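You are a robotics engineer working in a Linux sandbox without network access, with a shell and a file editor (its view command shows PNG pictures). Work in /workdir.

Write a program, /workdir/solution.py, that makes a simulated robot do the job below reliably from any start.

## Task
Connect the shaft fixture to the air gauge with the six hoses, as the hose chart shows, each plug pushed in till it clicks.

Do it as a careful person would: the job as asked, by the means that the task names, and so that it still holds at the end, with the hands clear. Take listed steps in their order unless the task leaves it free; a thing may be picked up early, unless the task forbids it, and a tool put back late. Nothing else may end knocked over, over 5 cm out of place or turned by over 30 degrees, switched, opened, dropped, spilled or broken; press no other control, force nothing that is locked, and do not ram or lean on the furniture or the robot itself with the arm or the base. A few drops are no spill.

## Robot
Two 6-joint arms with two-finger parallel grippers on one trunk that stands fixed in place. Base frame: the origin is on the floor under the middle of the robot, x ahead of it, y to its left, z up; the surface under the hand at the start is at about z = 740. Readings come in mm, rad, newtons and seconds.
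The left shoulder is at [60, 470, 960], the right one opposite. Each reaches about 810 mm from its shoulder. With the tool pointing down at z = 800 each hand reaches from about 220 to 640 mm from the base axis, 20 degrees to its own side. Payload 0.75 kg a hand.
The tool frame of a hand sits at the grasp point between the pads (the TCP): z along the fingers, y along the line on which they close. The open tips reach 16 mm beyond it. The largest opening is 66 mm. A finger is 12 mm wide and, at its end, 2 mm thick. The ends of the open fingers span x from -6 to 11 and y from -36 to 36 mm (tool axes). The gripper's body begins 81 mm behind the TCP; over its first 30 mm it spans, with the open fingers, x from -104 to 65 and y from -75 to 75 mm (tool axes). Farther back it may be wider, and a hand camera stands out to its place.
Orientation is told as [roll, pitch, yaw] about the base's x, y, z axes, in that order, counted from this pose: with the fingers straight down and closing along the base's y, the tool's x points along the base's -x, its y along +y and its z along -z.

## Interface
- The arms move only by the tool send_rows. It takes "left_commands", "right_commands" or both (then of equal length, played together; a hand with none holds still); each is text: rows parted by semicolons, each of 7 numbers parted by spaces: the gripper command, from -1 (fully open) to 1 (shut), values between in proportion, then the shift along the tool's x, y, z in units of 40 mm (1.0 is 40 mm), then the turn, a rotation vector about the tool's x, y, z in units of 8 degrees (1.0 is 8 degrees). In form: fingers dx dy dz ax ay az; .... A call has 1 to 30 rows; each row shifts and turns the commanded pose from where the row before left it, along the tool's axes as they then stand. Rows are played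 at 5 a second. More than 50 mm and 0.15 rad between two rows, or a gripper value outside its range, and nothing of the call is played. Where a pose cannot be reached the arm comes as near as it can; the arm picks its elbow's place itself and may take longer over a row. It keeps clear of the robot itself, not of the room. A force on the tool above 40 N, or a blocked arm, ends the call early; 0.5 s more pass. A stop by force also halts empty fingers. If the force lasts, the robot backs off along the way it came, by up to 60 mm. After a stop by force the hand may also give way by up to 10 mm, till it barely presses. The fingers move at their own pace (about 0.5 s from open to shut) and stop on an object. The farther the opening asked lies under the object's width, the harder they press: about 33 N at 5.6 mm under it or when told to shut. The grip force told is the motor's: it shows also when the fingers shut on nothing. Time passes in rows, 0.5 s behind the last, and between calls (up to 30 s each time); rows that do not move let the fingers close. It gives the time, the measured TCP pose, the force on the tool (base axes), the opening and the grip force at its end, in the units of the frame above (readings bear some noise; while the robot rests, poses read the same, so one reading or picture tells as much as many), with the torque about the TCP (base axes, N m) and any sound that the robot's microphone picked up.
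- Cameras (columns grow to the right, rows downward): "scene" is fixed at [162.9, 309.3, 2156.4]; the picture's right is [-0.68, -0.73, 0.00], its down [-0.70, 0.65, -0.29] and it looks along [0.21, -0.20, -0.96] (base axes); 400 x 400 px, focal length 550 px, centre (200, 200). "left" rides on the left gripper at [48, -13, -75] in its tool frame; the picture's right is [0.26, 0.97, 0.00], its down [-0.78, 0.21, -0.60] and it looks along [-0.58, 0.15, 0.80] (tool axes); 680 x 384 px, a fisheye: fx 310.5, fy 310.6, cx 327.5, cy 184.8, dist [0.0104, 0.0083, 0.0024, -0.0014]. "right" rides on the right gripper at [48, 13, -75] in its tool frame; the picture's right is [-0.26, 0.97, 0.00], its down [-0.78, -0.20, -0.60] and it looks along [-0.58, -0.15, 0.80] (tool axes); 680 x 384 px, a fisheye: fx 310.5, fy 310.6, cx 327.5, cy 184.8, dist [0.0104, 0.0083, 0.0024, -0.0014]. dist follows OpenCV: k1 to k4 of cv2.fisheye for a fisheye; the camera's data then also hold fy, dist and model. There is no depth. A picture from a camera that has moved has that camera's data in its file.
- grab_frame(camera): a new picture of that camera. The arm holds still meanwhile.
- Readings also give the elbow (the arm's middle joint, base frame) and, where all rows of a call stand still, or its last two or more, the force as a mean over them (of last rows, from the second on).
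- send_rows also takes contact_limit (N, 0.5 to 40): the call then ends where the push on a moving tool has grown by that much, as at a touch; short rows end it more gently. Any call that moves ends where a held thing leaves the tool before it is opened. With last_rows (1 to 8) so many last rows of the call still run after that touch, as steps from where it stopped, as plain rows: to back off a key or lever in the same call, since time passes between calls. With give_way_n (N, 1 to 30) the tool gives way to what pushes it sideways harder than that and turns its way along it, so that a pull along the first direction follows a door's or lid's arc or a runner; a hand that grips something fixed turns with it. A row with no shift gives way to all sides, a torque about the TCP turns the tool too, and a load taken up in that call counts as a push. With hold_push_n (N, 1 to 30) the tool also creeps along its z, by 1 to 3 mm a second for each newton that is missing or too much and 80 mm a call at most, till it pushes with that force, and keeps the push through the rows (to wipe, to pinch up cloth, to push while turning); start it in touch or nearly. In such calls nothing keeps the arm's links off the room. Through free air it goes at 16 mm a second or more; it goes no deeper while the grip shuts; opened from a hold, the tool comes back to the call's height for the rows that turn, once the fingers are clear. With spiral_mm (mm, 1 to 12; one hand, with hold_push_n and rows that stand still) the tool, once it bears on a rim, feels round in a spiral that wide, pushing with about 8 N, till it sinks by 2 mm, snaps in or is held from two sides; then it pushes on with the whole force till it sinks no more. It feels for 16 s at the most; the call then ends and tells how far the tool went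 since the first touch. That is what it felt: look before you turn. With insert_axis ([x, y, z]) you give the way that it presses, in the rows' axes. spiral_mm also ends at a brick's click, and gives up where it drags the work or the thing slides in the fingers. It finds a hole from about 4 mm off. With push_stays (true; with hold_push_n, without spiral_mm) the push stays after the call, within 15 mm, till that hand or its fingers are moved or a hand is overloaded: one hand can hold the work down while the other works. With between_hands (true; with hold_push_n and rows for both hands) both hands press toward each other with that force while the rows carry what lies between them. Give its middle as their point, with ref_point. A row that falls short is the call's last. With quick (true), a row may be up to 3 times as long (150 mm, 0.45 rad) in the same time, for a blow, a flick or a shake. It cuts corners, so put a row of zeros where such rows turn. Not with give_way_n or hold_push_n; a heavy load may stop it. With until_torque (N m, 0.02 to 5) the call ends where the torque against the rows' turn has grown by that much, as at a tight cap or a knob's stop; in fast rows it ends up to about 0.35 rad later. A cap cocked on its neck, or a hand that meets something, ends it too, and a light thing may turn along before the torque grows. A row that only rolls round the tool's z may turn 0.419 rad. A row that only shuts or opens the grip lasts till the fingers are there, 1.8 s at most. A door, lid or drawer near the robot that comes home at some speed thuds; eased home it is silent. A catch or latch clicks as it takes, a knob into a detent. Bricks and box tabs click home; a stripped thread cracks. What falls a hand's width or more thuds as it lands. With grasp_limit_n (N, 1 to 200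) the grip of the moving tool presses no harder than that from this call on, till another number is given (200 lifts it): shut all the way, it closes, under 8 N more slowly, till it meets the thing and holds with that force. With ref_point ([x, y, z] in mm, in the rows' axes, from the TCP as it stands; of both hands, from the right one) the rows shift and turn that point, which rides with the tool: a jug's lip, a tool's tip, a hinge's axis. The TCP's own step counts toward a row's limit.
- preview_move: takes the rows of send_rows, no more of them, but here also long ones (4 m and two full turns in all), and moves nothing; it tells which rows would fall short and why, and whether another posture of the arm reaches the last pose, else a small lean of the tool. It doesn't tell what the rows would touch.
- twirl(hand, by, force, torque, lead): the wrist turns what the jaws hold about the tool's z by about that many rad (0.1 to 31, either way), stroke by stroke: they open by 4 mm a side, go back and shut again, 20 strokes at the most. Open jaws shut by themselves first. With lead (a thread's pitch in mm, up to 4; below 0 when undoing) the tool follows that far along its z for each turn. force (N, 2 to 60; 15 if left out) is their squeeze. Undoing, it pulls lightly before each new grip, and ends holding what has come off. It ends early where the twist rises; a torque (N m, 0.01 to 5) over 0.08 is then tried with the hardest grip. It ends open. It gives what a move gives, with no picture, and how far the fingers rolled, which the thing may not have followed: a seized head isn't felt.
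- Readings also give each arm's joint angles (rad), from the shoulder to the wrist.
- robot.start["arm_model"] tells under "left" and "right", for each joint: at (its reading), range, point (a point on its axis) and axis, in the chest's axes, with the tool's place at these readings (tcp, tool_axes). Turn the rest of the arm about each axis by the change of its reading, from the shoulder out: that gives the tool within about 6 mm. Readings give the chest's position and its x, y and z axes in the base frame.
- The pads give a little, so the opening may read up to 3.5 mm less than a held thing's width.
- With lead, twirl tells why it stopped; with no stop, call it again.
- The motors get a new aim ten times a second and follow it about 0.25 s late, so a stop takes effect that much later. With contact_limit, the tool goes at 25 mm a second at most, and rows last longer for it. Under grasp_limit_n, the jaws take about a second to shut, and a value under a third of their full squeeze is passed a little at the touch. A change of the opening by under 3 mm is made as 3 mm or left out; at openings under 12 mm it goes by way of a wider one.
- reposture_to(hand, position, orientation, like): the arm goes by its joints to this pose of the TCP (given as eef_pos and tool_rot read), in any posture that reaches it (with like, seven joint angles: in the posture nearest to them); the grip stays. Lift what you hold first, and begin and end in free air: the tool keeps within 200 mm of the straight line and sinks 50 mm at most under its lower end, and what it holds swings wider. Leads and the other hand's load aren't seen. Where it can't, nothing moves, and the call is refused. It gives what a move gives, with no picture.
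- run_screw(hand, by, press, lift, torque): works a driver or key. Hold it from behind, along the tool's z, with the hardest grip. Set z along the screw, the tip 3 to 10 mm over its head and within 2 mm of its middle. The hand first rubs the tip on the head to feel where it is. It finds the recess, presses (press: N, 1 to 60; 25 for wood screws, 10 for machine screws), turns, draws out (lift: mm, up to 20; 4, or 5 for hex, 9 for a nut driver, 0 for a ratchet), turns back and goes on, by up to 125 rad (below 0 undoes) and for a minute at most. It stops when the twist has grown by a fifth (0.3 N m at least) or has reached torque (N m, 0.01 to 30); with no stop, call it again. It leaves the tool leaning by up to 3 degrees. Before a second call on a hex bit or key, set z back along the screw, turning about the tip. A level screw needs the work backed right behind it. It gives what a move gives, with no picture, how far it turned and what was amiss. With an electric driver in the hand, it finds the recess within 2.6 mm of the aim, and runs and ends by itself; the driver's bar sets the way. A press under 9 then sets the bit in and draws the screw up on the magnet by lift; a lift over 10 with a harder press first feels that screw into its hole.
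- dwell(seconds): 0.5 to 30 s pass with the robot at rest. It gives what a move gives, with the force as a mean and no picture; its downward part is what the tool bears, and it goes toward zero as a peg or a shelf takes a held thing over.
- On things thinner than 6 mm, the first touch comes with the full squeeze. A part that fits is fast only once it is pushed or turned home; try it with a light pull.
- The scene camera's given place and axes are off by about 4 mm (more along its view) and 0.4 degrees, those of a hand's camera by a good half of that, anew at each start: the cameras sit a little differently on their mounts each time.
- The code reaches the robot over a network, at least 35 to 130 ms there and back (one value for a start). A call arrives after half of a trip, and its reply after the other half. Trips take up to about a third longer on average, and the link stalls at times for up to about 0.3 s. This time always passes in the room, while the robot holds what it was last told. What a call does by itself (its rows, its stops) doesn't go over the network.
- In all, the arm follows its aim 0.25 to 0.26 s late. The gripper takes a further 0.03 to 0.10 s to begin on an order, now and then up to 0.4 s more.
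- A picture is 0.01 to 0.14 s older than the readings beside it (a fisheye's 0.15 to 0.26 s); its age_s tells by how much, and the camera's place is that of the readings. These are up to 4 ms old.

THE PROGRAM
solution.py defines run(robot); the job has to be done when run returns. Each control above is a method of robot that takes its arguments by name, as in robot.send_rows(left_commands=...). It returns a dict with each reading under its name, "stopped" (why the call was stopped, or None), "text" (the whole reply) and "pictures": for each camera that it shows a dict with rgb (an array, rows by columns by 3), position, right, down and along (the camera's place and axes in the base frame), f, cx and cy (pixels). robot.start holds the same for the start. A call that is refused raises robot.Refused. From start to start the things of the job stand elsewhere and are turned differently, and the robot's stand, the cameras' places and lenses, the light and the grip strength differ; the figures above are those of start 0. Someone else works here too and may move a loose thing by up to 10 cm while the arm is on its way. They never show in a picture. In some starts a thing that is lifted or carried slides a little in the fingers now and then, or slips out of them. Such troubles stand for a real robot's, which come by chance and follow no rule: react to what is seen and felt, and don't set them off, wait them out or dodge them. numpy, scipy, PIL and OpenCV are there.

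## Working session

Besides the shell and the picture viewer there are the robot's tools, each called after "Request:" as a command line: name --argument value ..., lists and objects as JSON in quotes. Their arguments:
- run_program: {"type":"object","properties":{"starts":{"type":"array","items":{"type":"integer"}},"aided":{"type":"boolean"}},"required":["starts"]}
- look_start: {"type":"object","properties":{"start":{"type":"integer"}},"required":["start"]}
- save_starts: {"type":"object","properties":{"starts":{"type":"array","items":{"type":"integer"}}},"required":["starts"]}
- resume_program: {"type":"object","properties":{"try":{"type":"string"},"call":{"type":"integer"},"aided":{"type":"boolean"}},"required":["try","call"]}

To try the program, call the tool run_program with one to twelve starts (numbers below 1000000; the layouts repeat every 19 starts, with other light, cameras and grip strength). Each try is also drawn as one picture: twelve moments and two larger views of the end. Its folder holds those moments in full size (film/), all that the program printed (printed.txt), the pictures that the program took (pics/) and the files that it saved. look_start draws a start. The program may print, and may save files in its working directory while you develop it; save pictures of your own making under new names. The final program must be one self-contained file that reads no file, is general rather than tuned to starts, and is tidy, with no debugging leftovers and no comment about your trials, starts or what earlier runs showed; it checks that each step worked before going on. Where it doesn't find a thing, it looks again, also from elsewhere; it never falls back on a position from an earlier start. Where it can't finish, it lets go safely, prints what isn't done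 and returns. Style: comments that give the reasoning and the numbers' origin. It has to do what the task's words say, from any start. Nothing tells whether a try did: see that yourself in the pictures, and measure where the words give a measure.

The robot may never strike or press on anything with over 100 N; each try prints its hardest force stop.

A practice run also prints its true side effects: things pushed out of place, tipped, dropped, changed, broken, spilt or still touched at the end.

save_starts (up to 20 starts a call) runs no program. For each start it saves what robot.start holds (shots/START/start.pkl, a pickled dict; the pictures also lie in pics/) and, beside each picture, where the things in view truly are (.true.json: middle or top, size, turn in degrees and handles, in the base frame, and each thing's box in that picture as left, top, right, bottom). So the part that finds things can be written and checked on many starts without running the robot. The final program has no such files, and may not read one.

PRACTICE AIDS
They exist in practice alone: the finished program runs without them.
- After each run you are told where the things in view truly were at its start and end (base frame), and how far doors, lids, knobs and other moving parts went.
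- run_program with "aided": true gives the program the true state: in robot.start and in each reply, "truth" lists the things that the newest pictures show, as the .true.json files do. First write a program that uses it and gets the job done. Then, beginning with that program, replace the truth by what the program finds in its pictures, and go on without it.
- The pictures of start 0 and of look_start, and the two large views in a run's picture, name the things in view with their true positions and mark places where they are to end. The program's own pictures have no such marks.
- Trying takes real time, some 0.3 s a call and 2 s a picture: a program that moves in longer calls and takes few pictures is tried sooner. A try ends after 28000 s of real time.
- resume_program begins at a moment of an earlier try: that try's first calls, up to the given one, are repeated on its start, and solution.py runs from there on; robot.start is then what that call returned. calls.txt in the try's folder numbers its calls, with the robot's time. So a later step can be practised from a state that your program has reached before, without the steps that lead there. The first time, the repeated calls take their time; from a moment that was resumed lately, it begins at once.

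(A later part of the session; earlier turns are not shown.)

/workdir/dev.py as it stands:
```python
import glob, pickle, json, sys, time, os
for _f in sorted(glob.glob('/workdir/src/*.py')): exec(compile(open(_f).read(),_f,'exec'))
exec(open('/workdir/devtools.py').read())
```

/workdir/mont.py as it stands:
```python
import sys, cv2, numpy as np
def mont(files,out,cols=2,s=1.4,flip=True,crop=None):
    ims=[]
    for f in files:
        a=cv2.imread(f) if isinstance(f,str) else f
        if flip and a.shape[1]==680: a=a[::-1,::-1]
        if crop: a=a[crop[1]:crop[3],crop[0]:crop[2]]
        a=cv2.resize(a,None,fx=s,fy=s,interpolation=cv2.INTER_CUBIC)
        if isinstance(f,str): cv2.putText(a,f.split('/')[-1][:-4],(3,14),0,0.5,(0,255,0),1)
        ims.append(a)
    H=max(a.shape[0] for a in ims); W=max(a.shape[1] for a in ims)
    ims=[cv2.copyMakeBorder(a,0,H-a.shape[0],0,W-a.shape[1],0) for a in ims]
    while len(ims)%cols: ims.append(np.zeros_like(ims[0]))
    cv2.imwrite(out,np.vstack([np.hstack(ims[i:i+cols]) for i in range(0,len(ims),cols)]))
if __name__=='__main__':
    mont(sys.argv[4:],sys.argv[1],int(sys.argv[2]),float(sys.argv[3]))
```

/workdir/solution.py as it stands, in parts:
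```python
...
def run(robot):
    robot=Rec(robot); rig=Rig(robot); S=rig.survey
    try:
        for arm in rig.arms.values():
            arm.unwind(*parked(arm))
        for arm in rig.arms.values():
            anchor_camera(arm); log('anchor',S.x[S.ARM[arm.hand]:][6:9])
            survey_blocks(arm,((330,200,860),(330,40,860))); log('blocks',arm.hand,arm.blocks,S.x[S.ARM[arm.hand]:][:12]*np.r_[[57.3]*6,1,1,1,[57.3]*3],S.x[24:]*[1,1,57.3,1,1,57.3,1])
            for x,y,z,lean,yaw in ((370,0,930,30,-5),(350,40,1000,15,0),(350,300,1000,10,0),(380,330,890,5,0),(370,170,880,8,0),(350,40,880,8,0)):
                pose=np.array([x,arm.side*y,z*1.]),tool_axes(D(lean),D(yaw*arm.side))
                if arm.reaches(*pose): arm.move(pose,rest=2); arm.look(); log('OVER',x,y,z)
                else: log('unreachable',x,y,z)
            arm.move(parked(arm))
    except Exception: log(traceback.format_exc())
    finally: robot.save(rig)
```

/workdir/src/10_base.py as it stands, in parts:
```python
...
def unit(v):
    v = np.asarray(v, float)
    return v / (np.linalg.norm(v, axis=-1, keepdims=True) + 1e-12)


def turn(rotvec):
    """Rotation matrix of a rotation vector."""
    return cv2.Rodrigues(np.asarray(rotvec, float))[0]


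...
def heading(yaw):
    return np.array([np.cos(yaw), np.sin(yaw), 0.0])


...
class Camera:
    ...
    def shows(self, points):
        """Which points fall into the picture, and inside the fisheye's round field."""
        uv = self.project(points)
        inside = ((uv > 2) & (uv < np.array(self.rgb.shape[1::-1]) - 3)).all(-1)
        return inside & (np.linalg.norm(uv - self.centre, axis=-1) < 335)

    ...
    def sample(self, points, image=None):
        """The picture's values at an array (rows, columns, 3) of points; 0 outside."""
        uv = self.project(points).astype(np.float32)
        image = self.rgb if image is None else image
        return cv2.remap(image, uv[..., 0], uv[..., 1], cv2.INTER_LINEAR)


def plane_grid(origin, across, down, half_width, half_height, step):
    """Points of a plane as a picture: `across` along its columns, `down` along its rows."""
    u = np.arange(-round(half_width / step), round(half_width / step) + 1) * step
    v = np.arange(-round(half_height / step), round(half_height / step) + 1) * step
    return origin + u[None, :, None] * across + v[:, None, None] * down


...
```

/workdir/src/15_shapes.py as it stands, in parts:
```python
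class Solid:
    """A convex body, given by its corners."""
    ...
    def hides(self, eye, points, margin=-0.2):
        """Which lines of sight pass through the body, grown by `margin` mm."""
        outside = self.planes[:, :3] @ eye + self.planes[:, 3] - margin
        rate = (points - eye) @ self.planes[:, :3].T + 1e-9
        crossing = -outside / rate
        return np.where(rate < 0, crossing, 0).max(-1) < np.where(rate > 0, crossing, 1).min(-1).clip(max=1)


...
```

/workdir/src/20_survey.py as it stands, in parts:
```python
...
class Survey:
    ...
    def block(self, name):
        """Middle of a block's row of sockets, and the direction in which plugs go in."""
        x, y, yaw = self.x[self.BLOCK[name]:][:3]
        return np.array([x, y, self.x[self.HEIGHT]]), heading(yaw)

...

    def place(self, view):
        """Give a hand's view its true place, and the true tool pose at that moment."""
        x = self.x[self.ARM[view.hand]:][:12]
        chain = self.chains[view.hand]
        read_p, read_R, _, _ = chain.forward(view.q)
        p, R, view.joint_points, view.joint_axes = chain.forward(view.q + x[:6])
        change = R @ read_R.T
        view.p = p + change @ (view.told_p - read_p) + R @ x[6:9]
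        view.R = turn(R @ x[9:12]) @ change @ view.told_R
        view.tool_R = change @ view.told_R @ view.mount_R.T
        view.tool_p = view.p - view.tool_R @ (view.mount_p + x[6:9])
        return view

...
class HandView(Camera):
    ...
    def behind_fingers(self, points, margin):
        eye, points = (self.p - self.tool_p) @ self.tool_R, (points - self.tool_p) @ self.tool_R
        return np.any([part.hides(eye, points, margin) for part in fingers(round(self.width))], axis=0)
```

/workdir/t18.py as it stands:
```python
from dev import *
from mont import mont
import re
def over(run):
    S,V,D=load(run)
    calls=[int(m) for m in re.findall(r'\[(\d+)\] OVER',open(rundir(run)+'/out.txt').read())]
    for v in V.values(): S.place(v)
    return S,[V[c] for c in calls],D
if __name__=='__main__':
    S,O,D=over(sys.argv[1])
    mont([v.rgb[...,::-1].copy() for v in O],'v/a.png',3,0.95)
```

View /workdir/v/a.png

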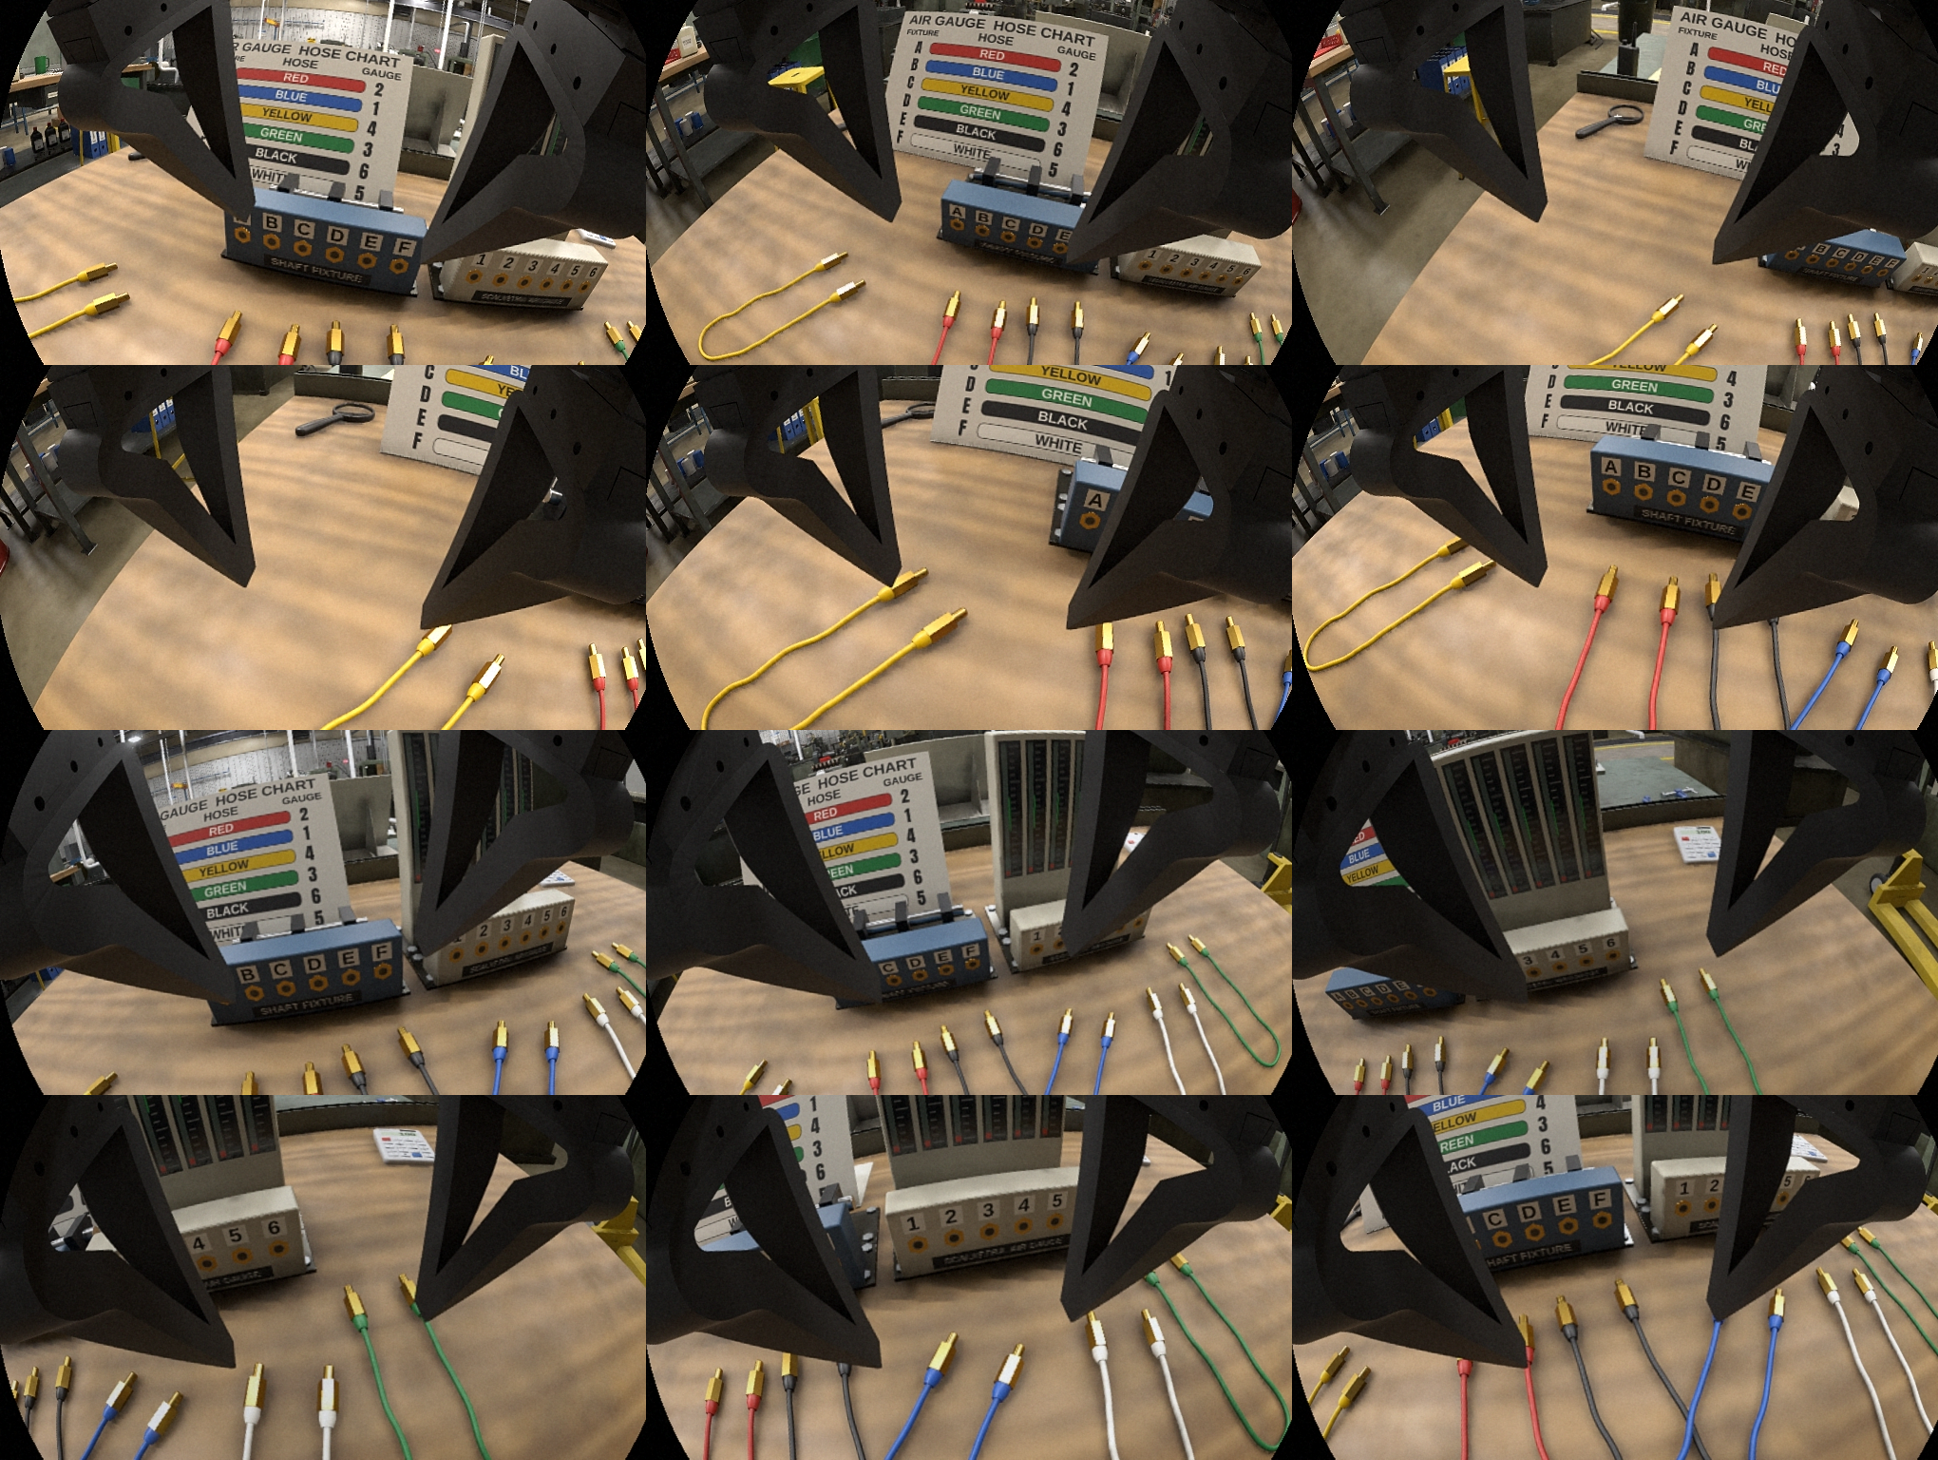

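```bash
cd /workdir && sed -i 's/((370,0,930,30,-5),(350,40,1000,15,0),(350,300,1000,10,0),(380,330,890,5,0),(370,170,880,8,0),(350,40,880,8,0))/((360,40,1000,18,0),(350,40,1000,0,0),(360,300,1000,0,0),(400,380,890,0,0),(390,200,880,2,0),(380,40,880,2,0))/' solution.py && grep -n "for x,y,z" solution.py
```

```text
16:            for x,y,z,lean,yaw in ((360,40,1000,18,0),(350,40,1000,0,0),(360,300,1000,0,0),(400,380,890,0,0),(390,200,880,2,0),(380,40,880,2,0)):
```

Request:
run_program --starts '[24,25,26,27,28,29,30,31]'

```text
start 24: the program ran to its end; ended at 90 s after 74 calls; force stops 0; side effects: none; picture: runs/013_start24/film.png
truly, at the start (base frame, mm): red air hose middle [405.0, 187.0, 744.0]; red hose plug middle [531.0, 228.0, 747.0], turned 131.0 degrees; red hose plug middle [536.0, 173.0, 747.0], turned 166.0 degrees; blue air hose middle [282.0, -189.0, 745.0]; blue hose plug middle [392.0, -115.0, 747.0], turned 27.0 degrees; blue hose plug middle [407.0, -154.0, 747.0], turned 26.0 degrees; yellow air hose middle [294.0, 136.0, 743.0]; yellow hose plug middle [414.0, 190.0, 747.0], turned -147.0 degrees; yellow hose plug middle [426.0, 136.0, 747.0], turned -166.0 degrees; green air hose middle [304.0, -437.0, 743.0]; green hose plug middle [426.0, -386.0, 747.0], turned -161.0 degrees; green hose plug middle [436.0, -441.0, 747.0], turned -176.0 degrees; black air hose middle [359.0, 31.0, 743.0]; black hose plug middle [487.0, 65.0, 747.0], turned -169.0 degrees; black hose plug middle [489.0, 9.0, 747.0], turned 176.0 degrees; white air hose middle [350.0, -191.0, 744.0]
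truly, at the end (base frame, mm): red air hose middle [405.0, 187.0, 744.0]; red hose plug middle [531.0, 228.0, 747.0], turned 131.0 degrees; red hose plug middle [536.0, 173.0, 747.0], turned 166.0 degrees; blue air hose middle [282.0, -189.0, 745.0]; blue hose plug middle [392.0, -115.0, 747.0], turned 27.0 degrees; blue hose plug middle [407.0, -154.0, 747.0], turned 26.0 degrees; yellow air hose middle [294.0, 136.0, 743.0]; yellow hose plug middle [414.0, 190.0, 747.0], turned -147.0 degrees; yellow hose plug middle [426.0, 136.0, 747.0], turned -166.0 degrees; green air hose middle [304.0, -437.0, 743.0]; green hose plug middle [426.0, -386.0, 747.0], turned -161.0 degrees; green hose plug middle [436.0, -441.0, 747.0], turned -176.0 degrees; black air hose middle [359.0, 31.0, 743.0]; black hose plug middle [487.0, 65.0, 747.0], turned -169.0 degrees; black hose plug middle [489.0, 9.0, 747.0], turned 176.0 degrees; white air hose middle [350.0, -191.0, 744.0]

start 25: the program ran to its end; ended at 88 s after 72 calls; force stops 0; side effects: none; picture: runs/013_start25/film.png
truly, at the start (base frame, mm): red air hose middle [311.0, 128.0, 743.0]; red hose plug middle [445.0, 135.0, 747.0], turned -93.0 degrees; red hose plug middle [431.0, 81.0, 747.0], turned 157.0 degrees; blue air hose middle [361.0, -232.0, 743.0]; blue hose plug middle [464.0, -150.0, 747.0], turned -144.0 degrees; blue hose plug middle [489.0, -200.0, 747.0], turned -158.0 degrees; yellow air hose middle [417.0, 200.0, 743.0]; yellow hose plug middle [514.0, 282.0, 747.0], turned -125.0 degrees; yellow hose plug middle [547.0, 237.0, 747.0], turned -135.0 degrees; green air hose middle [370.0, -480.0, 743.0]; green hose plug middle [482.0, -409.0, 747.0], turned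 -151.0 degrees; green hose plug middle [502.0, -462.0, 747.0], turned -167.0 degrees; black air hose middle [331.0, 33.0, 743.0]; black hose plug middle [448.0, -29.0, 747.0], turned 169.0 degrees; white air hose middle [306.0, -368.0, 743.0]; white hose plug middle [405.0, -279.0, 747.0], turned -142.0 degrees
truly, at the end (base frame, mm): red air hose middle [311.0, 128.0, 743.0]; red hose plug middle [445.0, 135.0, 747.0], turned -93.0 degrees; red hose plug middle [431.0, 81.0, 747.0], turned 157.0 degrees; blue air hose middle [361.0, -232.0, 743.0]; blue hose plug middle [464.0, -150.0, 747.0], turned -144.0 degrees; blue hose plug middle [489.0, -200.0, 747.0], turned -158.0 degrees; yellow air hose middle [417.0, 200.0, 743.0]; yellow hose plug middle [514.0, 282.0, 747.0], turned -125.0 degrees; yellow hose plug middle [547.0, 237.0, 747.0], turned -135.0 degrees; green air hose middle [370.0, -480.0, 743.0]; green hose plug middle [482.0, -409.0, 747.0], turned -151.0 degrees; green hose plug middle [502.0, -462.0, 747.0], turned -167.0 degrees; black air hose middle [331.0, 33.0, 743.0]; black hose plug middle [462.0, 25.0, 747.0], turned -179.0 degrees; black hose plug middle [448.0, -29.0, 747.0], turned 169.0 degrees; white air hose middle [306.0, -368.0, 743.0]

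start 26: the program ran to its end; ended at 93 s after 74 calls; force stops 0; side effects: none; picture: runs/013_start26/film.png
truly, at the start (base frame, mm): red air hose middle [280.0, 74.0, 743.0]; red hose plug middle [409.0, 98.0, 747.0], turned -173.0 degrees; red hose plug middle [408.0, 42.0, 747.0], turned 174.0 degrees; blue air hose middle [367.0, -149.0, 743.0]; blue hose plug middle [496.0, -122.0, 747.0], turned -171.0 degrees; blue hose plug middle [495.0, -178.0, 747.0], turned 175.0 degrees; yellow air hose middle [399.0, 249.0, 743.0]; yellow hose plug middle [524.0, 207.0, 747.0], turned 150.0 degrees; yellow hose plug middle [496.0, 158.0, 747.0], turned 149.0 degrees; green air hose middle [281.0, -389.0, 743.0]; green hose plug middle [413.0, -400.0, 747.0], turned 172.0 degrees; green hose plug middle [397.0, -454.0, 747.0], turned 156.0 degrees; black air hose middle [352.0, 6.0, 743.0]; black hose plug middle [486.0, 19.0, 747.0], turned 176.0 degrees; black hose plug middle [473.0, -36.0, 747.0], turned 162.0 degrees; white air hose middle [295.0, -253.0, 743.0]
truly, at the end (base frame, mm): red air hose middle [280.0, 74.0, 743.0]; red hose plug middle [409.0, 98.0, 747.0], turned -173.0 degrees; red hose plug middle [408.0, 42.0, 747.0], turned 174.0 degrees; blue air hose middle [367.0, -149.0, 743.0]; blue hose plug middle [496.0, -122.0, 747.0], turned -171.0 degrees; blue hose plug middle [495.0, -178.0, 747.0], turned 175.0 degrees; yellow air hose middle [399.0, 249.0, 743.0]; yellow hose plug middle [524.0, 207.0, 747.0], turned 150.0 degrees; yellow hose plug middle [496.0, 158.0, 747.0], turned 149.0 degrees; green air hose middle [281.0, -389.0, 743.0]; green hose plug middle [413.0, -400.0, 747.0], turned 172.0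 degrees; green hose plug middle [397.0, -454.0, 747.0], turned 156.0 degrees; black air hose middle [352.0, 6.0, 743.0]; black hose plug middle [486.0, 19.0, 747.0], turned 176.0 degrees; black hose plug middle [473.0, -36.0, 747.0], turned 162.0 degrees; white air hose middle [295.0, -253.0, 743.0]

start 27: the program ran to its end; ended at 86 s after 72 calls; force stops 0; side effects: none; picture: runs/013_start27/film.png
truly, at the start (base frame, mm): red air hose middle [325.0, 95.0, 746.0]; red hose plug middle [451.0, 122.0, 747.0], turned 149.0 degrees; red hose plug middle [457.0, 65.0, 747.0], turned 131.0 degrees; blue air hose middle [291.0, -96.0, 743.0]; blue hose plug middle [420.0, -130.0, 747.0], turned 178.0 degrees; blue hose plug middle [393.0, -180.0, 747.0], turned 151.0 degrees; yellow air hose middle [289.0, 115.0, 744.0]; yellow hose plug middle [375.0, 207.0, 747.0], turned 142.0 degrees; yellow hose plug middle [416.0, 167.0, 747.0], turned 31.0 degrees; green air hose middle [314.0, -439.0, 743.0]; green hose plug middle [437.0, -391.0, 747.0], turned -163.0 degrees; green hose plug middle [446.0, -447.0, 747.0], turned -178.0 degrees; black air hose middle [356.0, -14.0, 743.0]; black hose plug middle [485.0, 14.0, 747.0], turned -169.0 degrees; black hose plug middle [487.0, -42.0, 747.0], turned 175.0 degrees; white air hose middle [283.0, -318.0, 743.0]
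truly, at the end (base frame, mm): red air hose middle [325.0, 95.0, 746.0]; red hose plug middle [451.0, 122.0, 747.0], turned 149.0 degrees; red hose plug middle [457.0, 65.0, 747.0], turned 131.0 degrees; blue air hose middle [291.0, -96.0, 743.0]; blue hose plug middle [420.0, -130.0, 747.0], turned 178.0 degrees; blue hose plug middle [393.0, -180.0, 747.0], turned 151.0 degrees; yellow air hose middle [289.0, 115.0, 744.0]; yellow hose plug middle [375.0, 207.0, 747.0], turned 142.0 degrees; yellow hose plug middle [416.0, 167.0, 747.0], turned 31.0 degrees; green air hose middle [314.0, -439.0, 743.0]; green hose plug middle [437.0, -391.0, 747.0], turned -163.0 degrees; green hose plug middle [446.0, -447.0, 747.0], turned -178.0 degrees; black air hose middle [356.0, -14.0, 743.0]; black hose plug middle [485.0, 14.0, 747.0], turned -169.0 degrees; white air hose middle [283.0, -318.0, 743.0]; white hose plug middle [399.0, -255.0, 747.0], turned -155.0 degrees

start 28: the program ran to its end; ended at 87 s after 72 calls; force stops 0; side effects: none; picture: runs/013_start28/film.png
truly, at the start (base frame, mm): red air hose middle [338.0, 39.0, 743.0]; red hose plug middle [460.0, 86.0, 747.0], turned -162.0 degrees; red hose plug middle [469.0, 31.0, 747.0], turned -176.0 degrees; blue air hose middle [362.0, -223.0, 743.0]; blue hose plug middle [476.0, -157.0, 747.0], turned -154.0 degrees; blue hose plug middle [493.0, -210.0, 747.0], turned -165.0 degrees; yellow air hose middle [424.0, 246.0, 743.0]; yellow hose plug middle [556.0, 241.0, 747.0], turned 167.0 degrees; yellow hose plug middle [542.0, 187.0, 747.0], turned 166.0 degrees; green air hose middle [399.0, -326.0, 745.0]; green hose plug middle [518.0, -368.0, 747.0], turned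 85.0 degrees; green hose plug middle [486.0, -414.0, 747.0], turned 178.0 degrees; black air hose middle [303.0, -121.0, 743.0]; black hose plug middle [404.0, -35.0, 747.0], turned -143.0 degrees; black hose plug middle [430.0, -85.0, 747.0], turned -158.0 degrees; white air hose middle [277.0, -338.0, 743.0]
truly, at the end (base frame, mm): red air hose middle [338.0, 39.0, 743.0]; red hose plug middle [460.0, 86.0, 747.0], turned -162.0 degrees; red hose plug middle [469.0, 31.0, 747.0], turned -176.0 degrees; blue air hose middle [362.0, -223.0, 743.0]; blue hose plug middle [476.0, -157.0, 747.0], turned -154.0 degrees; blue hose plug middle [493.0, -210.0, 747.0], turned -165.0 degrees; yellow air hose middle [424.0, 246.0, 743.0]; yellow hose plug middle [556.0, 241.0, 747.0], turned 167.0 degrees; yellow hose plug middle [542.0, 187.0, 747.0], turned 166.0 degrees; green air hose middle [399.0, -326.0, 745.0]; green hose plug middle [518.0, -368.0, 747.0], turned 85.0 degrees; green hose plug middle [486.0, -414.0, 747.0], turned 178.0 degrees; black air hose middle [303.0, -121.0, 743.0]; black hose plug middle [404.0, -35.0, 747.0], turned -143.0 degrees; black hose plug middle [430.0, -85.0, 747.0], turned -158.0 degrees; white air hose middle [277.0, -338.0, 743.0]

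start 29: the program ran to its end; ended at 86 s after 72 calls; force stops 0; side effects: none; picture: runs/013_start29/film.png
truly, at the start (base frame, mm): red air hose middle [299.0, 34.0, 746.0]; red hose plug middle [417.0, 103.0, 747.0], turned 18.0 degrees; red hose plug middle [426.0, 46.0, 747.0], turned 23.0 degrees; blue air hose middle [276.0, -209.0, 746.0]; blue hose plug middle [375.0, -120.0, 747.0], turned 29.0 degrees; blue hose plug middle [405.0, -176.0, 747.0], turned 26.0 degrees; yellow air hose middle [362.0, 208.0, 743.0]; yellow hose plug middle [484.0, 258.0, 747.0], turned -169.0 degrees; yellow hose plug middle [494.0, 203.0, 747.0], turned -170.0 degrees; green air hose middle [387.0, -482.0, 743.0]; green hose plug middle [485.0, -393.0, 747.0], turned -141.0 degrees; green hose plug middle [513.0, -441.0, 747.0], turned -156.0 degrees; black air hose middle [332.0, 44.0, 745.0]; black hose plug middle [451.0, -12.0, 747.0], turned 139.0 degrees; black hose plug middle [418.0, -56.0, 747.0], turned 69.0 degrees; white air hose middle [335.0, -213.0, 744.0]
truly, at the end (base frame, mm): red air hose middle [299.0, 34.0, 746.0]; red hose plug middle [417.0, 103.0, 747.0], turned 18.0 degrees; red hose plug middle [426.0, 46.0, 747.0], turned 23.0 degrees; blue air hose middle [276.0, -209.0, 746.0]; blue hose plug middle [375.0, -120.0, 747.0], turned 29.0 degrees; blue hose plug middle [405.0, -176.0, 747.0], turned 26.0 degrees; yellow air hose middle [362.0, 208.0, 743.0]; yellow hose plug middle [484.0, 258.0, 747.0], turned -169.0 degrees; yellow hose plug middle [494.0, 203.0, 747.0], turned -170.0 degrees; green air hose middle [387.0, -482.0, 743.0]; green hose plug middle [485.0, -393.0, 747.0], turned -141.0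 degrees; green hose plug middle [513.0, -441.0, 747.0], turned -156.0 degrees; black air hose middle [332.0, 44.0, 745.0]; black hose plug middle [451.0, -12.0, 747.0], turned 139.0 degrees; black hose plug middle [418.0, -56.0, 747.0], turned 69.0 degrees; white air hose middle [335.0, -213.0, 744.0]

start 30: the program ran to its end; ended at 91 s after 72 calls; force stops 0; side effects: none; picture: runs/013_start30/film.png
truly, at the start (base frame, mm): red air hose middle [291.0, 28.0, 743.0]; red hose plug middle [389.0, 117.0, 747.0], turned -141.0 degrees; red hose plug middle [417.0, 68.0, 747.0], turned -155.0 degrees; blue air hose middle [295.0, -216.0, 743.0]; blue hose plug middle [393.0, -127.0, 747.0], turned 31.0 degrees; blue hose plug middle [421.0, -176.0, 747.0], turned -151.0 degrees; yellow air hose middle [309.0, 228.0, 743.0]; yellow hose plug middle [441.0, 223.0, 747.0], turned 167.0 degrees; yellow hose plug middle [428.0, 169.0, 747.0], turned 166.0 degrees; green air hose middle [417.0, -529.0, 743.0]; green hose plug middle [515.0, -440.0, 747.0], turned -142.0 degrees; green hose plug middle [543.0, -489.0, 747.0], turned -157.0 degrees; black air hose middle [358.0, -117.0, 743.0]; black hose plug middle [476.0, -57.0, 747.0], turned -158.0 degrees; black hose plug middle [490.0, -112.0, 747.0], turned -170.0 degrees; white air hose middle [332.0, -312.0, 743.0]
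truly, at the end (base frame, mm): red air hose middle [291.0, 28.0, 743.0]; red hose plug middle [389.0, 117.0, 747.0], turned -141.0 degrees; red hose plug middle [417.0, 68.0, 747.0], turned -155.0 degrees; blue air hose middle [295.0, -216.0, 743.0]; blue hose plug middle [393.0, -127.0, 747.0], turned 31.0 degrees; blue hose plug middle [421.0, -176.0, 747.0], turned -151.0 degrees; yellow air hose middle [309.0, 228.0, 743.0]; yellow hose plug middle [441.0, 223.0, 747.0], turned 167.0 degrees; yellow hose plug middle [428.0, 169.0, 747.0], turned 166.0 degrees; green air hose middle [417.0, -529.0, 743.0]; green hose plug middle [515.0, -440.0, 747.0], turned -142.0 degrees; green hose plug middle [543.0, -489.0, 747.0], turned -157.0 degrees; black air hose middle [358.0, -117.0, 743.0]; black hose plug middle [476.0, -57.0, 747.0], turned -158.0 degrees; black hose plug middle [490.0, -112.0, 747.0], turned -170.0 degrees; white air hose middle [332.0, -312.0, 743.0]

start 31: the program ran to its end; ended at 91 s after 72 calls; force stops 0; side effects: none; picture: runs/013_start31/film.png
truly, at the start (base frame, mm): red air hose middle [339.0, 138.0, 743.0]; red hose plug middle [466.0, 101.0, 747.0], turned 160.0 degrees; red hose plug middle [439.0, 52.0, 747.0], turned 147.0 degrees; blue air hose middle [285.0, -137.0, 747.0]; blue hose plug middle [424.0, -117.0, 747.0], turned 5.0 degrees; blue hose plug middle [401.0, -178.0, 748.0], turned 8.0 degrees; yellow air hose middle [404.0, 255.0, 743.0]; yellow hose plug middle [533.0, 286.0, 747.0], turned -178.0 degrees; yellow hose plug middle [534.0, 230.0, 747.0], turned -179.0 degrees; green air hose middle [448.0, -360.0, 743.0]; green hose plug middle [575.0, -396.0, 747.0], turned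 160.0 degrees; green hose plug middle [549.0, -445.0, 747.0], turned 147.0 degrees; black air hose middle [361.0, -127.0, 746.0]; black hose plug middle [478.0, -65.0, 747.0], turned -78.0 degrees; black hose plug middle [493.0, -120.0, 747.0], turned -89.0 degrees; white air hose middle [320.0, -167.0, 748.0]
truly, at the end (base frame, mm): red air hose middle [339.0, 138.0, 743.0]; red hose plug middle [466.0, 101.0, 747.0], turned 160.0 degrees; red hose plug middle [439.0, 52.0, 747.0], turned 147.0 degrees; blue air hose middle [285.0, -137.0, 747.0]; blue hose plug middle [424.0, -117.0, 747.0], turned 5.0 degrees; blue hose plug middle [401.0, -178.0, 748.0], turned 8.0 degrees; yellow air hose middle [404.0, 255.0, 743.0]; yellow hose plug middle [533.0, 286.0, 747.0], turned -178.0 degrees; yellow hose plug middle [534.0, 230.0, 747.0], turned -179.0 degrees; green air hose middle [448.0, -360.0, 743.0]; green hose plug middle [575.0, -396.0, 747.0], turned 160.0 degrees; green hose plug middle [549.0, -445.0, 747.0], turned 147.0 degrees; black air hose middle [361.0, -127.0, 746.0]; black hose plug middle [478.0, -65.0, 747.0], turned -78.0 degrees; black hose plug middle [493.0, -120.0, 747.0], turned -89.0 degrees; white air hose middle [320.0, -167.0, 748.0]
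```

```bash
cd /workdir && grep -h "blocks right\|unreach\|Error\|Setback" runs/013*/out.txt | cut -c1-40; cat > t19.py <<'E'
from t18 import *
ims=[]
for k in range(24,32):
    S,O,D=over(f'013_start{k}')
    for v in (O[1],O[7]):
        g=plane_grid(np.array([440.,(100 if v.hand=='left' else -230),747]),np.array([0,-1.,0]),np.array([-1.,0,0]),310,130,1.0)
        ims.append(v.sample(g)[...,::-1].copy())
mont(ims,'v/a.png',3,1.0,flip=False)
E
python t19.py
```

```text
[61] blocks right ['gauge', 'fixture'] [
[59] blocks right ['gauge', 'fixture'] [
[61] blocks right ['gauge', 'fixture'] [
[59] blocks right ['gauge', 'fixture'] [
[59] blocks right ['gauge', 'fixture'] [
[59] blocks right ['gauge', 'fixture'] [
[59] blocks right ['gauge', 'fixture'] [
[59] blocks right ['gauge', 'fixture'] [
```

View /workdir/v/a.png

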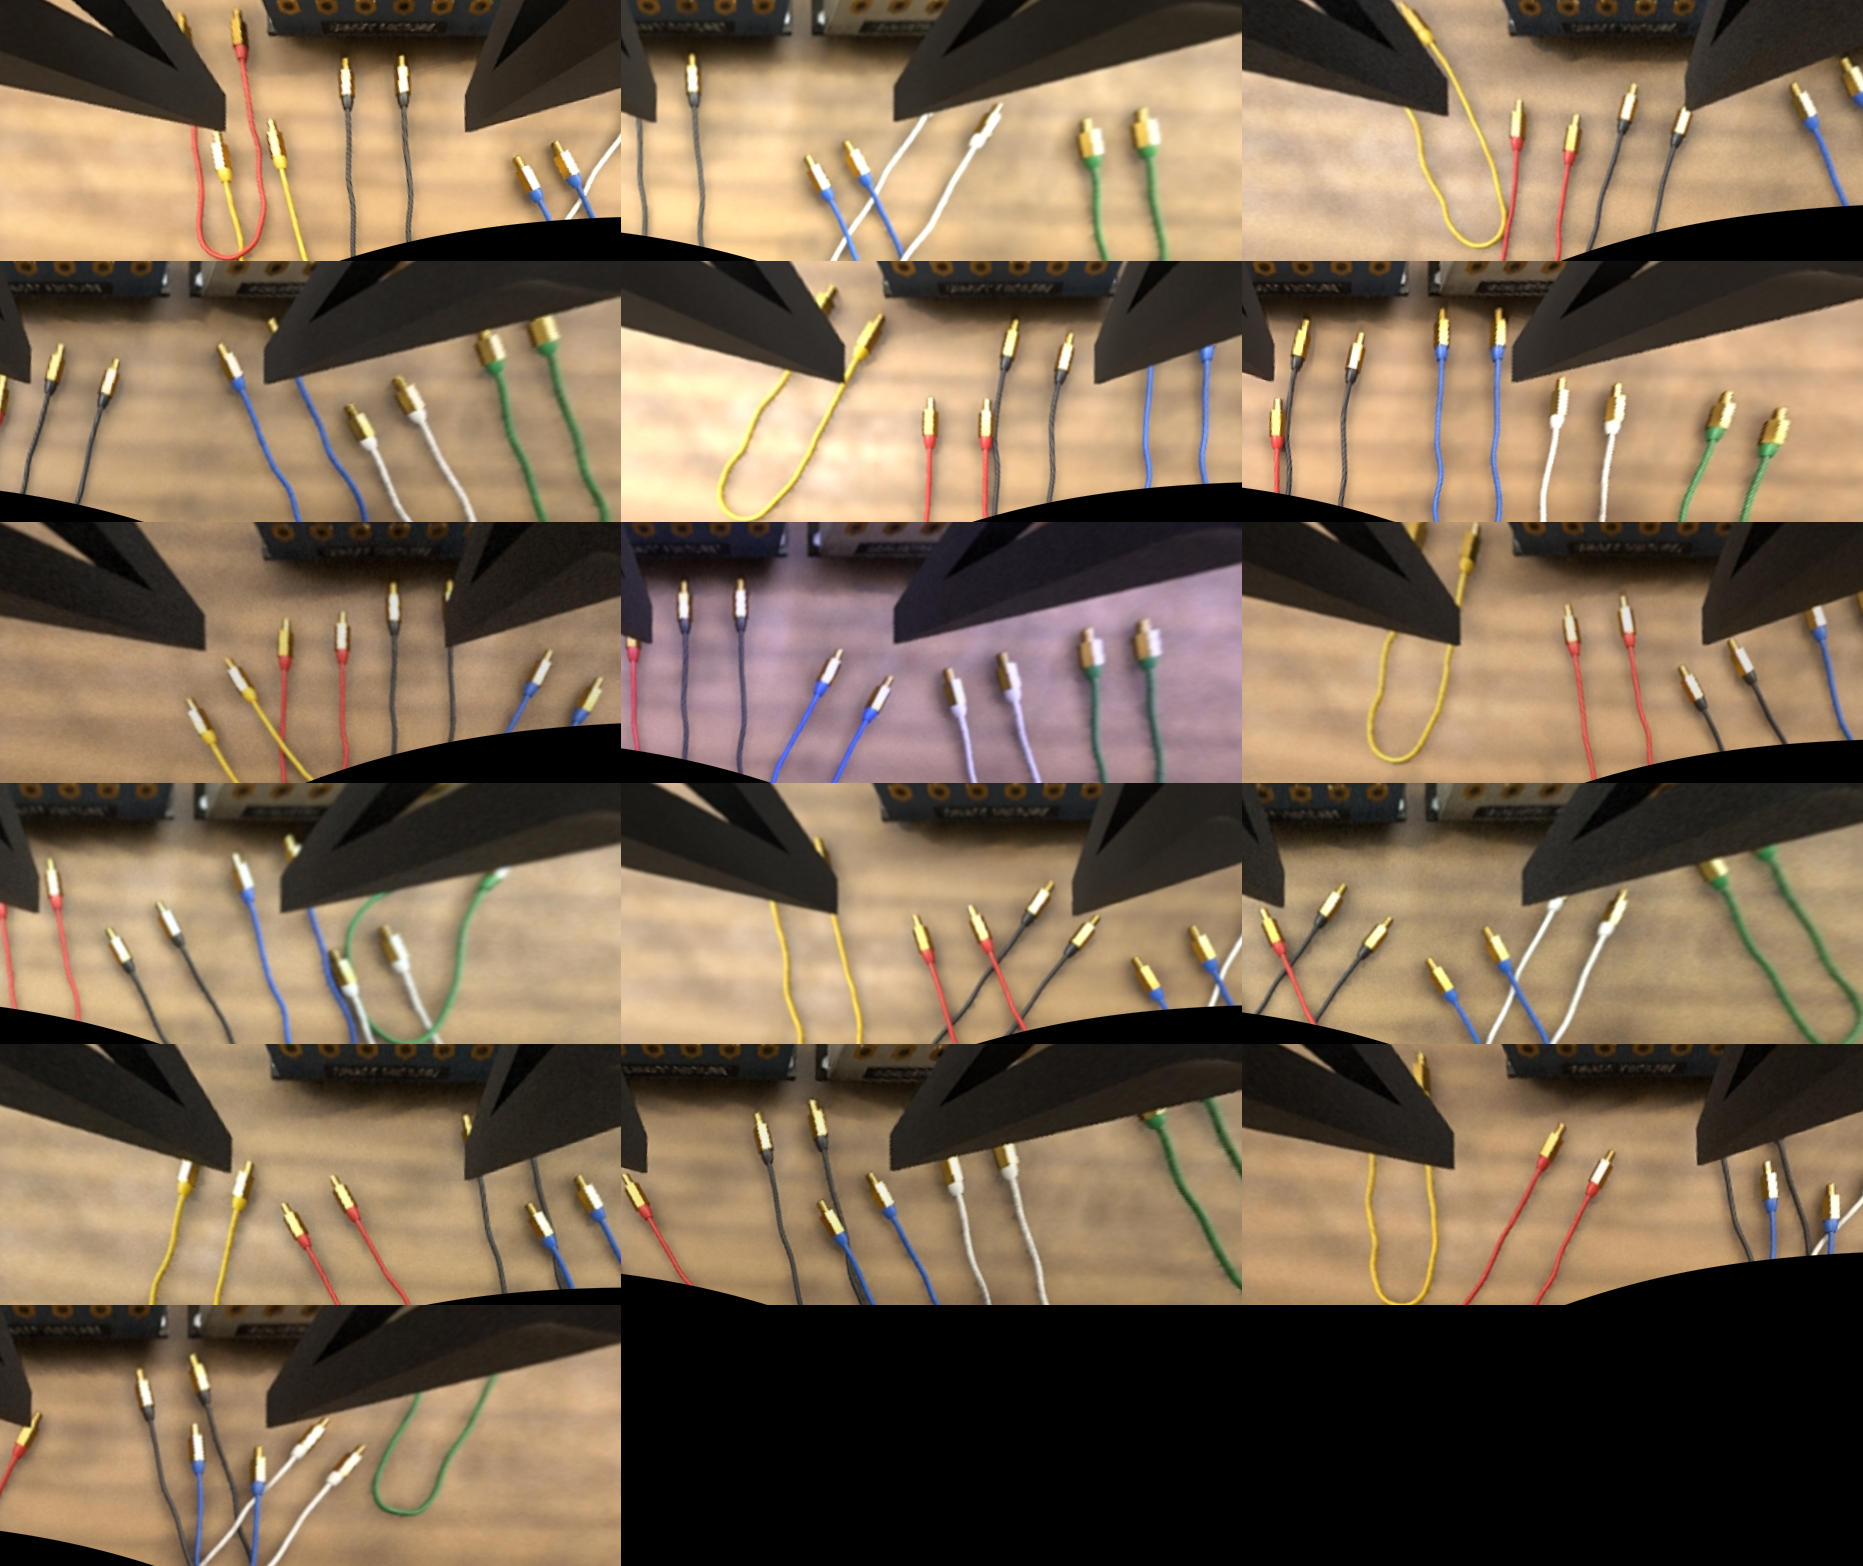

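```bash
cd /workdir && cat > src/25_plugs.py <<'E'
class Plug:
    """A plug: its middle, its axes (x toward the tip) and its hose's colour."""

    def __init__(self, p, R, colour, strength):
        self.p, self.R, self.colour, self.strength = p, R, colour, strength

    @property
    def yaw(self):
        return np.arctan2(self.R[1, 0], self.R[0, 0])


def plug_axes(yaw, rise=0.0, spin=0.0):
    return turn([0, 0, yaw]) @ turn([0, -rise, 0]) @ turn([spin, 0, 0])


def masked_median(image, valid, size):
    """Median filter that leaves out the pixels that aren't valid: these are set to black and
    white in turn, like a chess board, and so cancel."""
    board = (np.indices(valid.shape).sum(0) % 2 * 255).astype(np.uint8)
    return cv2.medianBlur(np.where(valid[..., None], image, board[..., None]), size)


class BenchMap:
    """A view laid flat at the height of a lying plug's axis; rows run along x, columns along y.

    `tint` is each pixel's colour over that of the bare bench round it, as a logarithm: this
    takes out the light's strength and the camera's colour cast.
    """

    def __init__(self, view, survey, step=1.25):
        self.view, self.step = view, step
        height = view.p[2] - BENCH_Z
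        middle = view.p + unit(view.R[:, 2] * [1, 1, 0]) * 0.4 * height
        middle[2] = BENCH_Z + PLUG_RADIUS
        self.grid = plane_grid(middle, np.array([0, 1.0, 0]), np.array([1.0, 0, 0]), 1.3 * height, height, step)
        coarse = self.grid[::3, ::3]
        valid = view.shows(coarse) & ~view.behind_fingers(coarse, 1.5) & ~survey.behind_blocks(view.p, coarse)
        valid &= unit(view.p - coarse)[..., 2] > 0.55
        self.valid = valid.repeat(3, 0).repeat(3, 1)[:self.grid.shape[0], :self.grid.shape[1]]
        flat = view.sample(self.grid)
        self.bench = np.log(masked_median(flat, self.valid, 2 * round(28 / step) + 1).astype(np.float32) + 15)
        self.tint = (view.sample(self.grid, view.log_rgb) - self.bench) * self.valid[..., None]
        # The wood's grain and soft shadows change the brightness by about 0.2, but hardly the hue.
        light = self.tint.mean(-1)
        odd = (light / 0.35) ** 2 + ((self.tint - light[..., None]) ** 2).sum(-1) / 0.14 ** 2
        self.thing = odd / (1 + odd)

    def at(self, image, points):
        """One of the maps, at the places where these points show."""
        eye = self.view.p
        flat = eye + (points - eye) * (self.grid[0, 0, 2] - eye[2]) / (points[..., 2:] - eye[2])
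        cells = np.rint((flat - self.grid[0, 0])[..., :2] / self.step).astype(int).clip(0, np.array(image.shape[:2]) - 1)
        return image[cells[..., 0], cells[..., 1]]

    def plug_shapes(self):
        """Places and headings at which something has the outline of a plug with its hose."""
        yaws = np.radians(np.arange(0, 360, 10))
        scores = np.array([cv2.filter2D(self.thing, -1, plug_pattern(yaw, self.step)) for yaw in yaws])
        best = scores.max(0)
        peaks = (best == cv2.dilate(best, np.ones((7, 7)))) & (best > 0.3) & self.valid
        return [(self.grid[r, c], yaws[scores[:, r, c].argmax()], best[r, c]) for r, c in zip(*np.nonzero(peaks))]


@functools.lru_cache(maxsize=None)
def plug_pattern(yaw, step):
    """Weights that give the mean over a plug less the mean over a margin round it."""
    x, y = np.indices((2 * round(42 / step) + 1,) * 2) * step - round(42 / step) * step
    along, off = x * np.cos(yaw) + y * np.sin(yaw), np.abs(y * np.cos(yaw) - x * np.sin(yaw))
    half = np.interp(along, [-40, -26, -25, -17, -13, 11, 11.5, 25, 25.5], [2, 2, 4, 6, 7.5, 7.5, 3.5, 3.5, -1], left=-1)
    body = off < half
    margin = (cv2.distanceTransform((~body).astype(np.uint8), cv2.DIST_L2, 5) * step - 5.5) ** 2 < 3 ** 2
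    margin &= along > -36
    return (body / body.sum() - margin / margin.sum()).astype(np.float32)
E
python - <<'E'
s=open('/workdir/src/20_survey.py').read()
s=s.replace('''    def place(self, view):''','''    def body(self, name):
        """A block with its base plate, measured in the pictures; x runs inward from the face."""
        middle, inward = self.block(name)
        boxes = (((0, 130), 107, (-45, 38)), ((-8, 140), 117, (-45, -39)))
        if name == "gauge":
            boxes += (((70, 140), 107, (38, 290)),)
        return [Solid([middle + x * inward + y * np.cross(UP, inward) + z * UP
                       for x in depth for y in (-half, half) for z in rise]) for depth, half, rise in boxes]

    def behind_blocks(self, eye, points):
        return np.any([part.hides(eye, points, 1.0) for name in self.known for part in self.body(name)], axis=0)

    def place(self, view):''')
open('/workdir/src/20_survey.py','w').write(s)
E
cat > t20.py <<'E'
from t18 import *
ims=[]
for k,i in ((24,1),(27,7),(28,7),(26,1),(30,7),(31,10)):
    S,O,D=over(f'013_start{k}')
    v=O[i]; t=time.time(); B=BenchMap(v,S); t1=time.time(); c=B.plug_shapes(); print(t1-t,time.time()-t1,B.grid.shape,len(c))
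    a=(v.sample(B.grid)[...,::-1]*B.valid[...,None]).astype(np.uint8).copy(); b=cv2.cvtColor((B.thing*255).astype(np.uint8),cv2.COLOR_GRAY2BGR)
    for p,yaw,s in c:
        u=((p-B.grid[0,0])[1::-1]/B.step); w=u+heading(yaw)[1::-1]*20
        cv2.arrowedLine(b,tuple(u.astype(int).tolist()),tuple(w.astype(int).tolist()),(0,0,255) if s>.5 else (255,128,0),1)
    r=np.flatnonzero(B.valid.any(1)); a=a[r[0]:r[0]+260]; b=b[r[0]:r[0]+260]
    ims+=[a[::-1,::-1].copy(),b[::-1,::-1].copy()]
mont(ims,'v/a.png',2,1.2,flip=False)
E
python t20.py
```

```text
0.17951345443725586 0.5811789035797119 (539, 701, 3) 45
0.1504955291748047 0.537853479385376 (539, 699, 3) 71
0.15581774711608887 0.588447093963623 (541, 703, 3) 79
0.15046048164367676 0.5612847805023193 (533, 693, 3) 58
0.16124773025512695 0.5937023162841797 (543, 705, 3) 61
0.06097292900085449 0.31786108016967773 (343, 447, 3) 25
```

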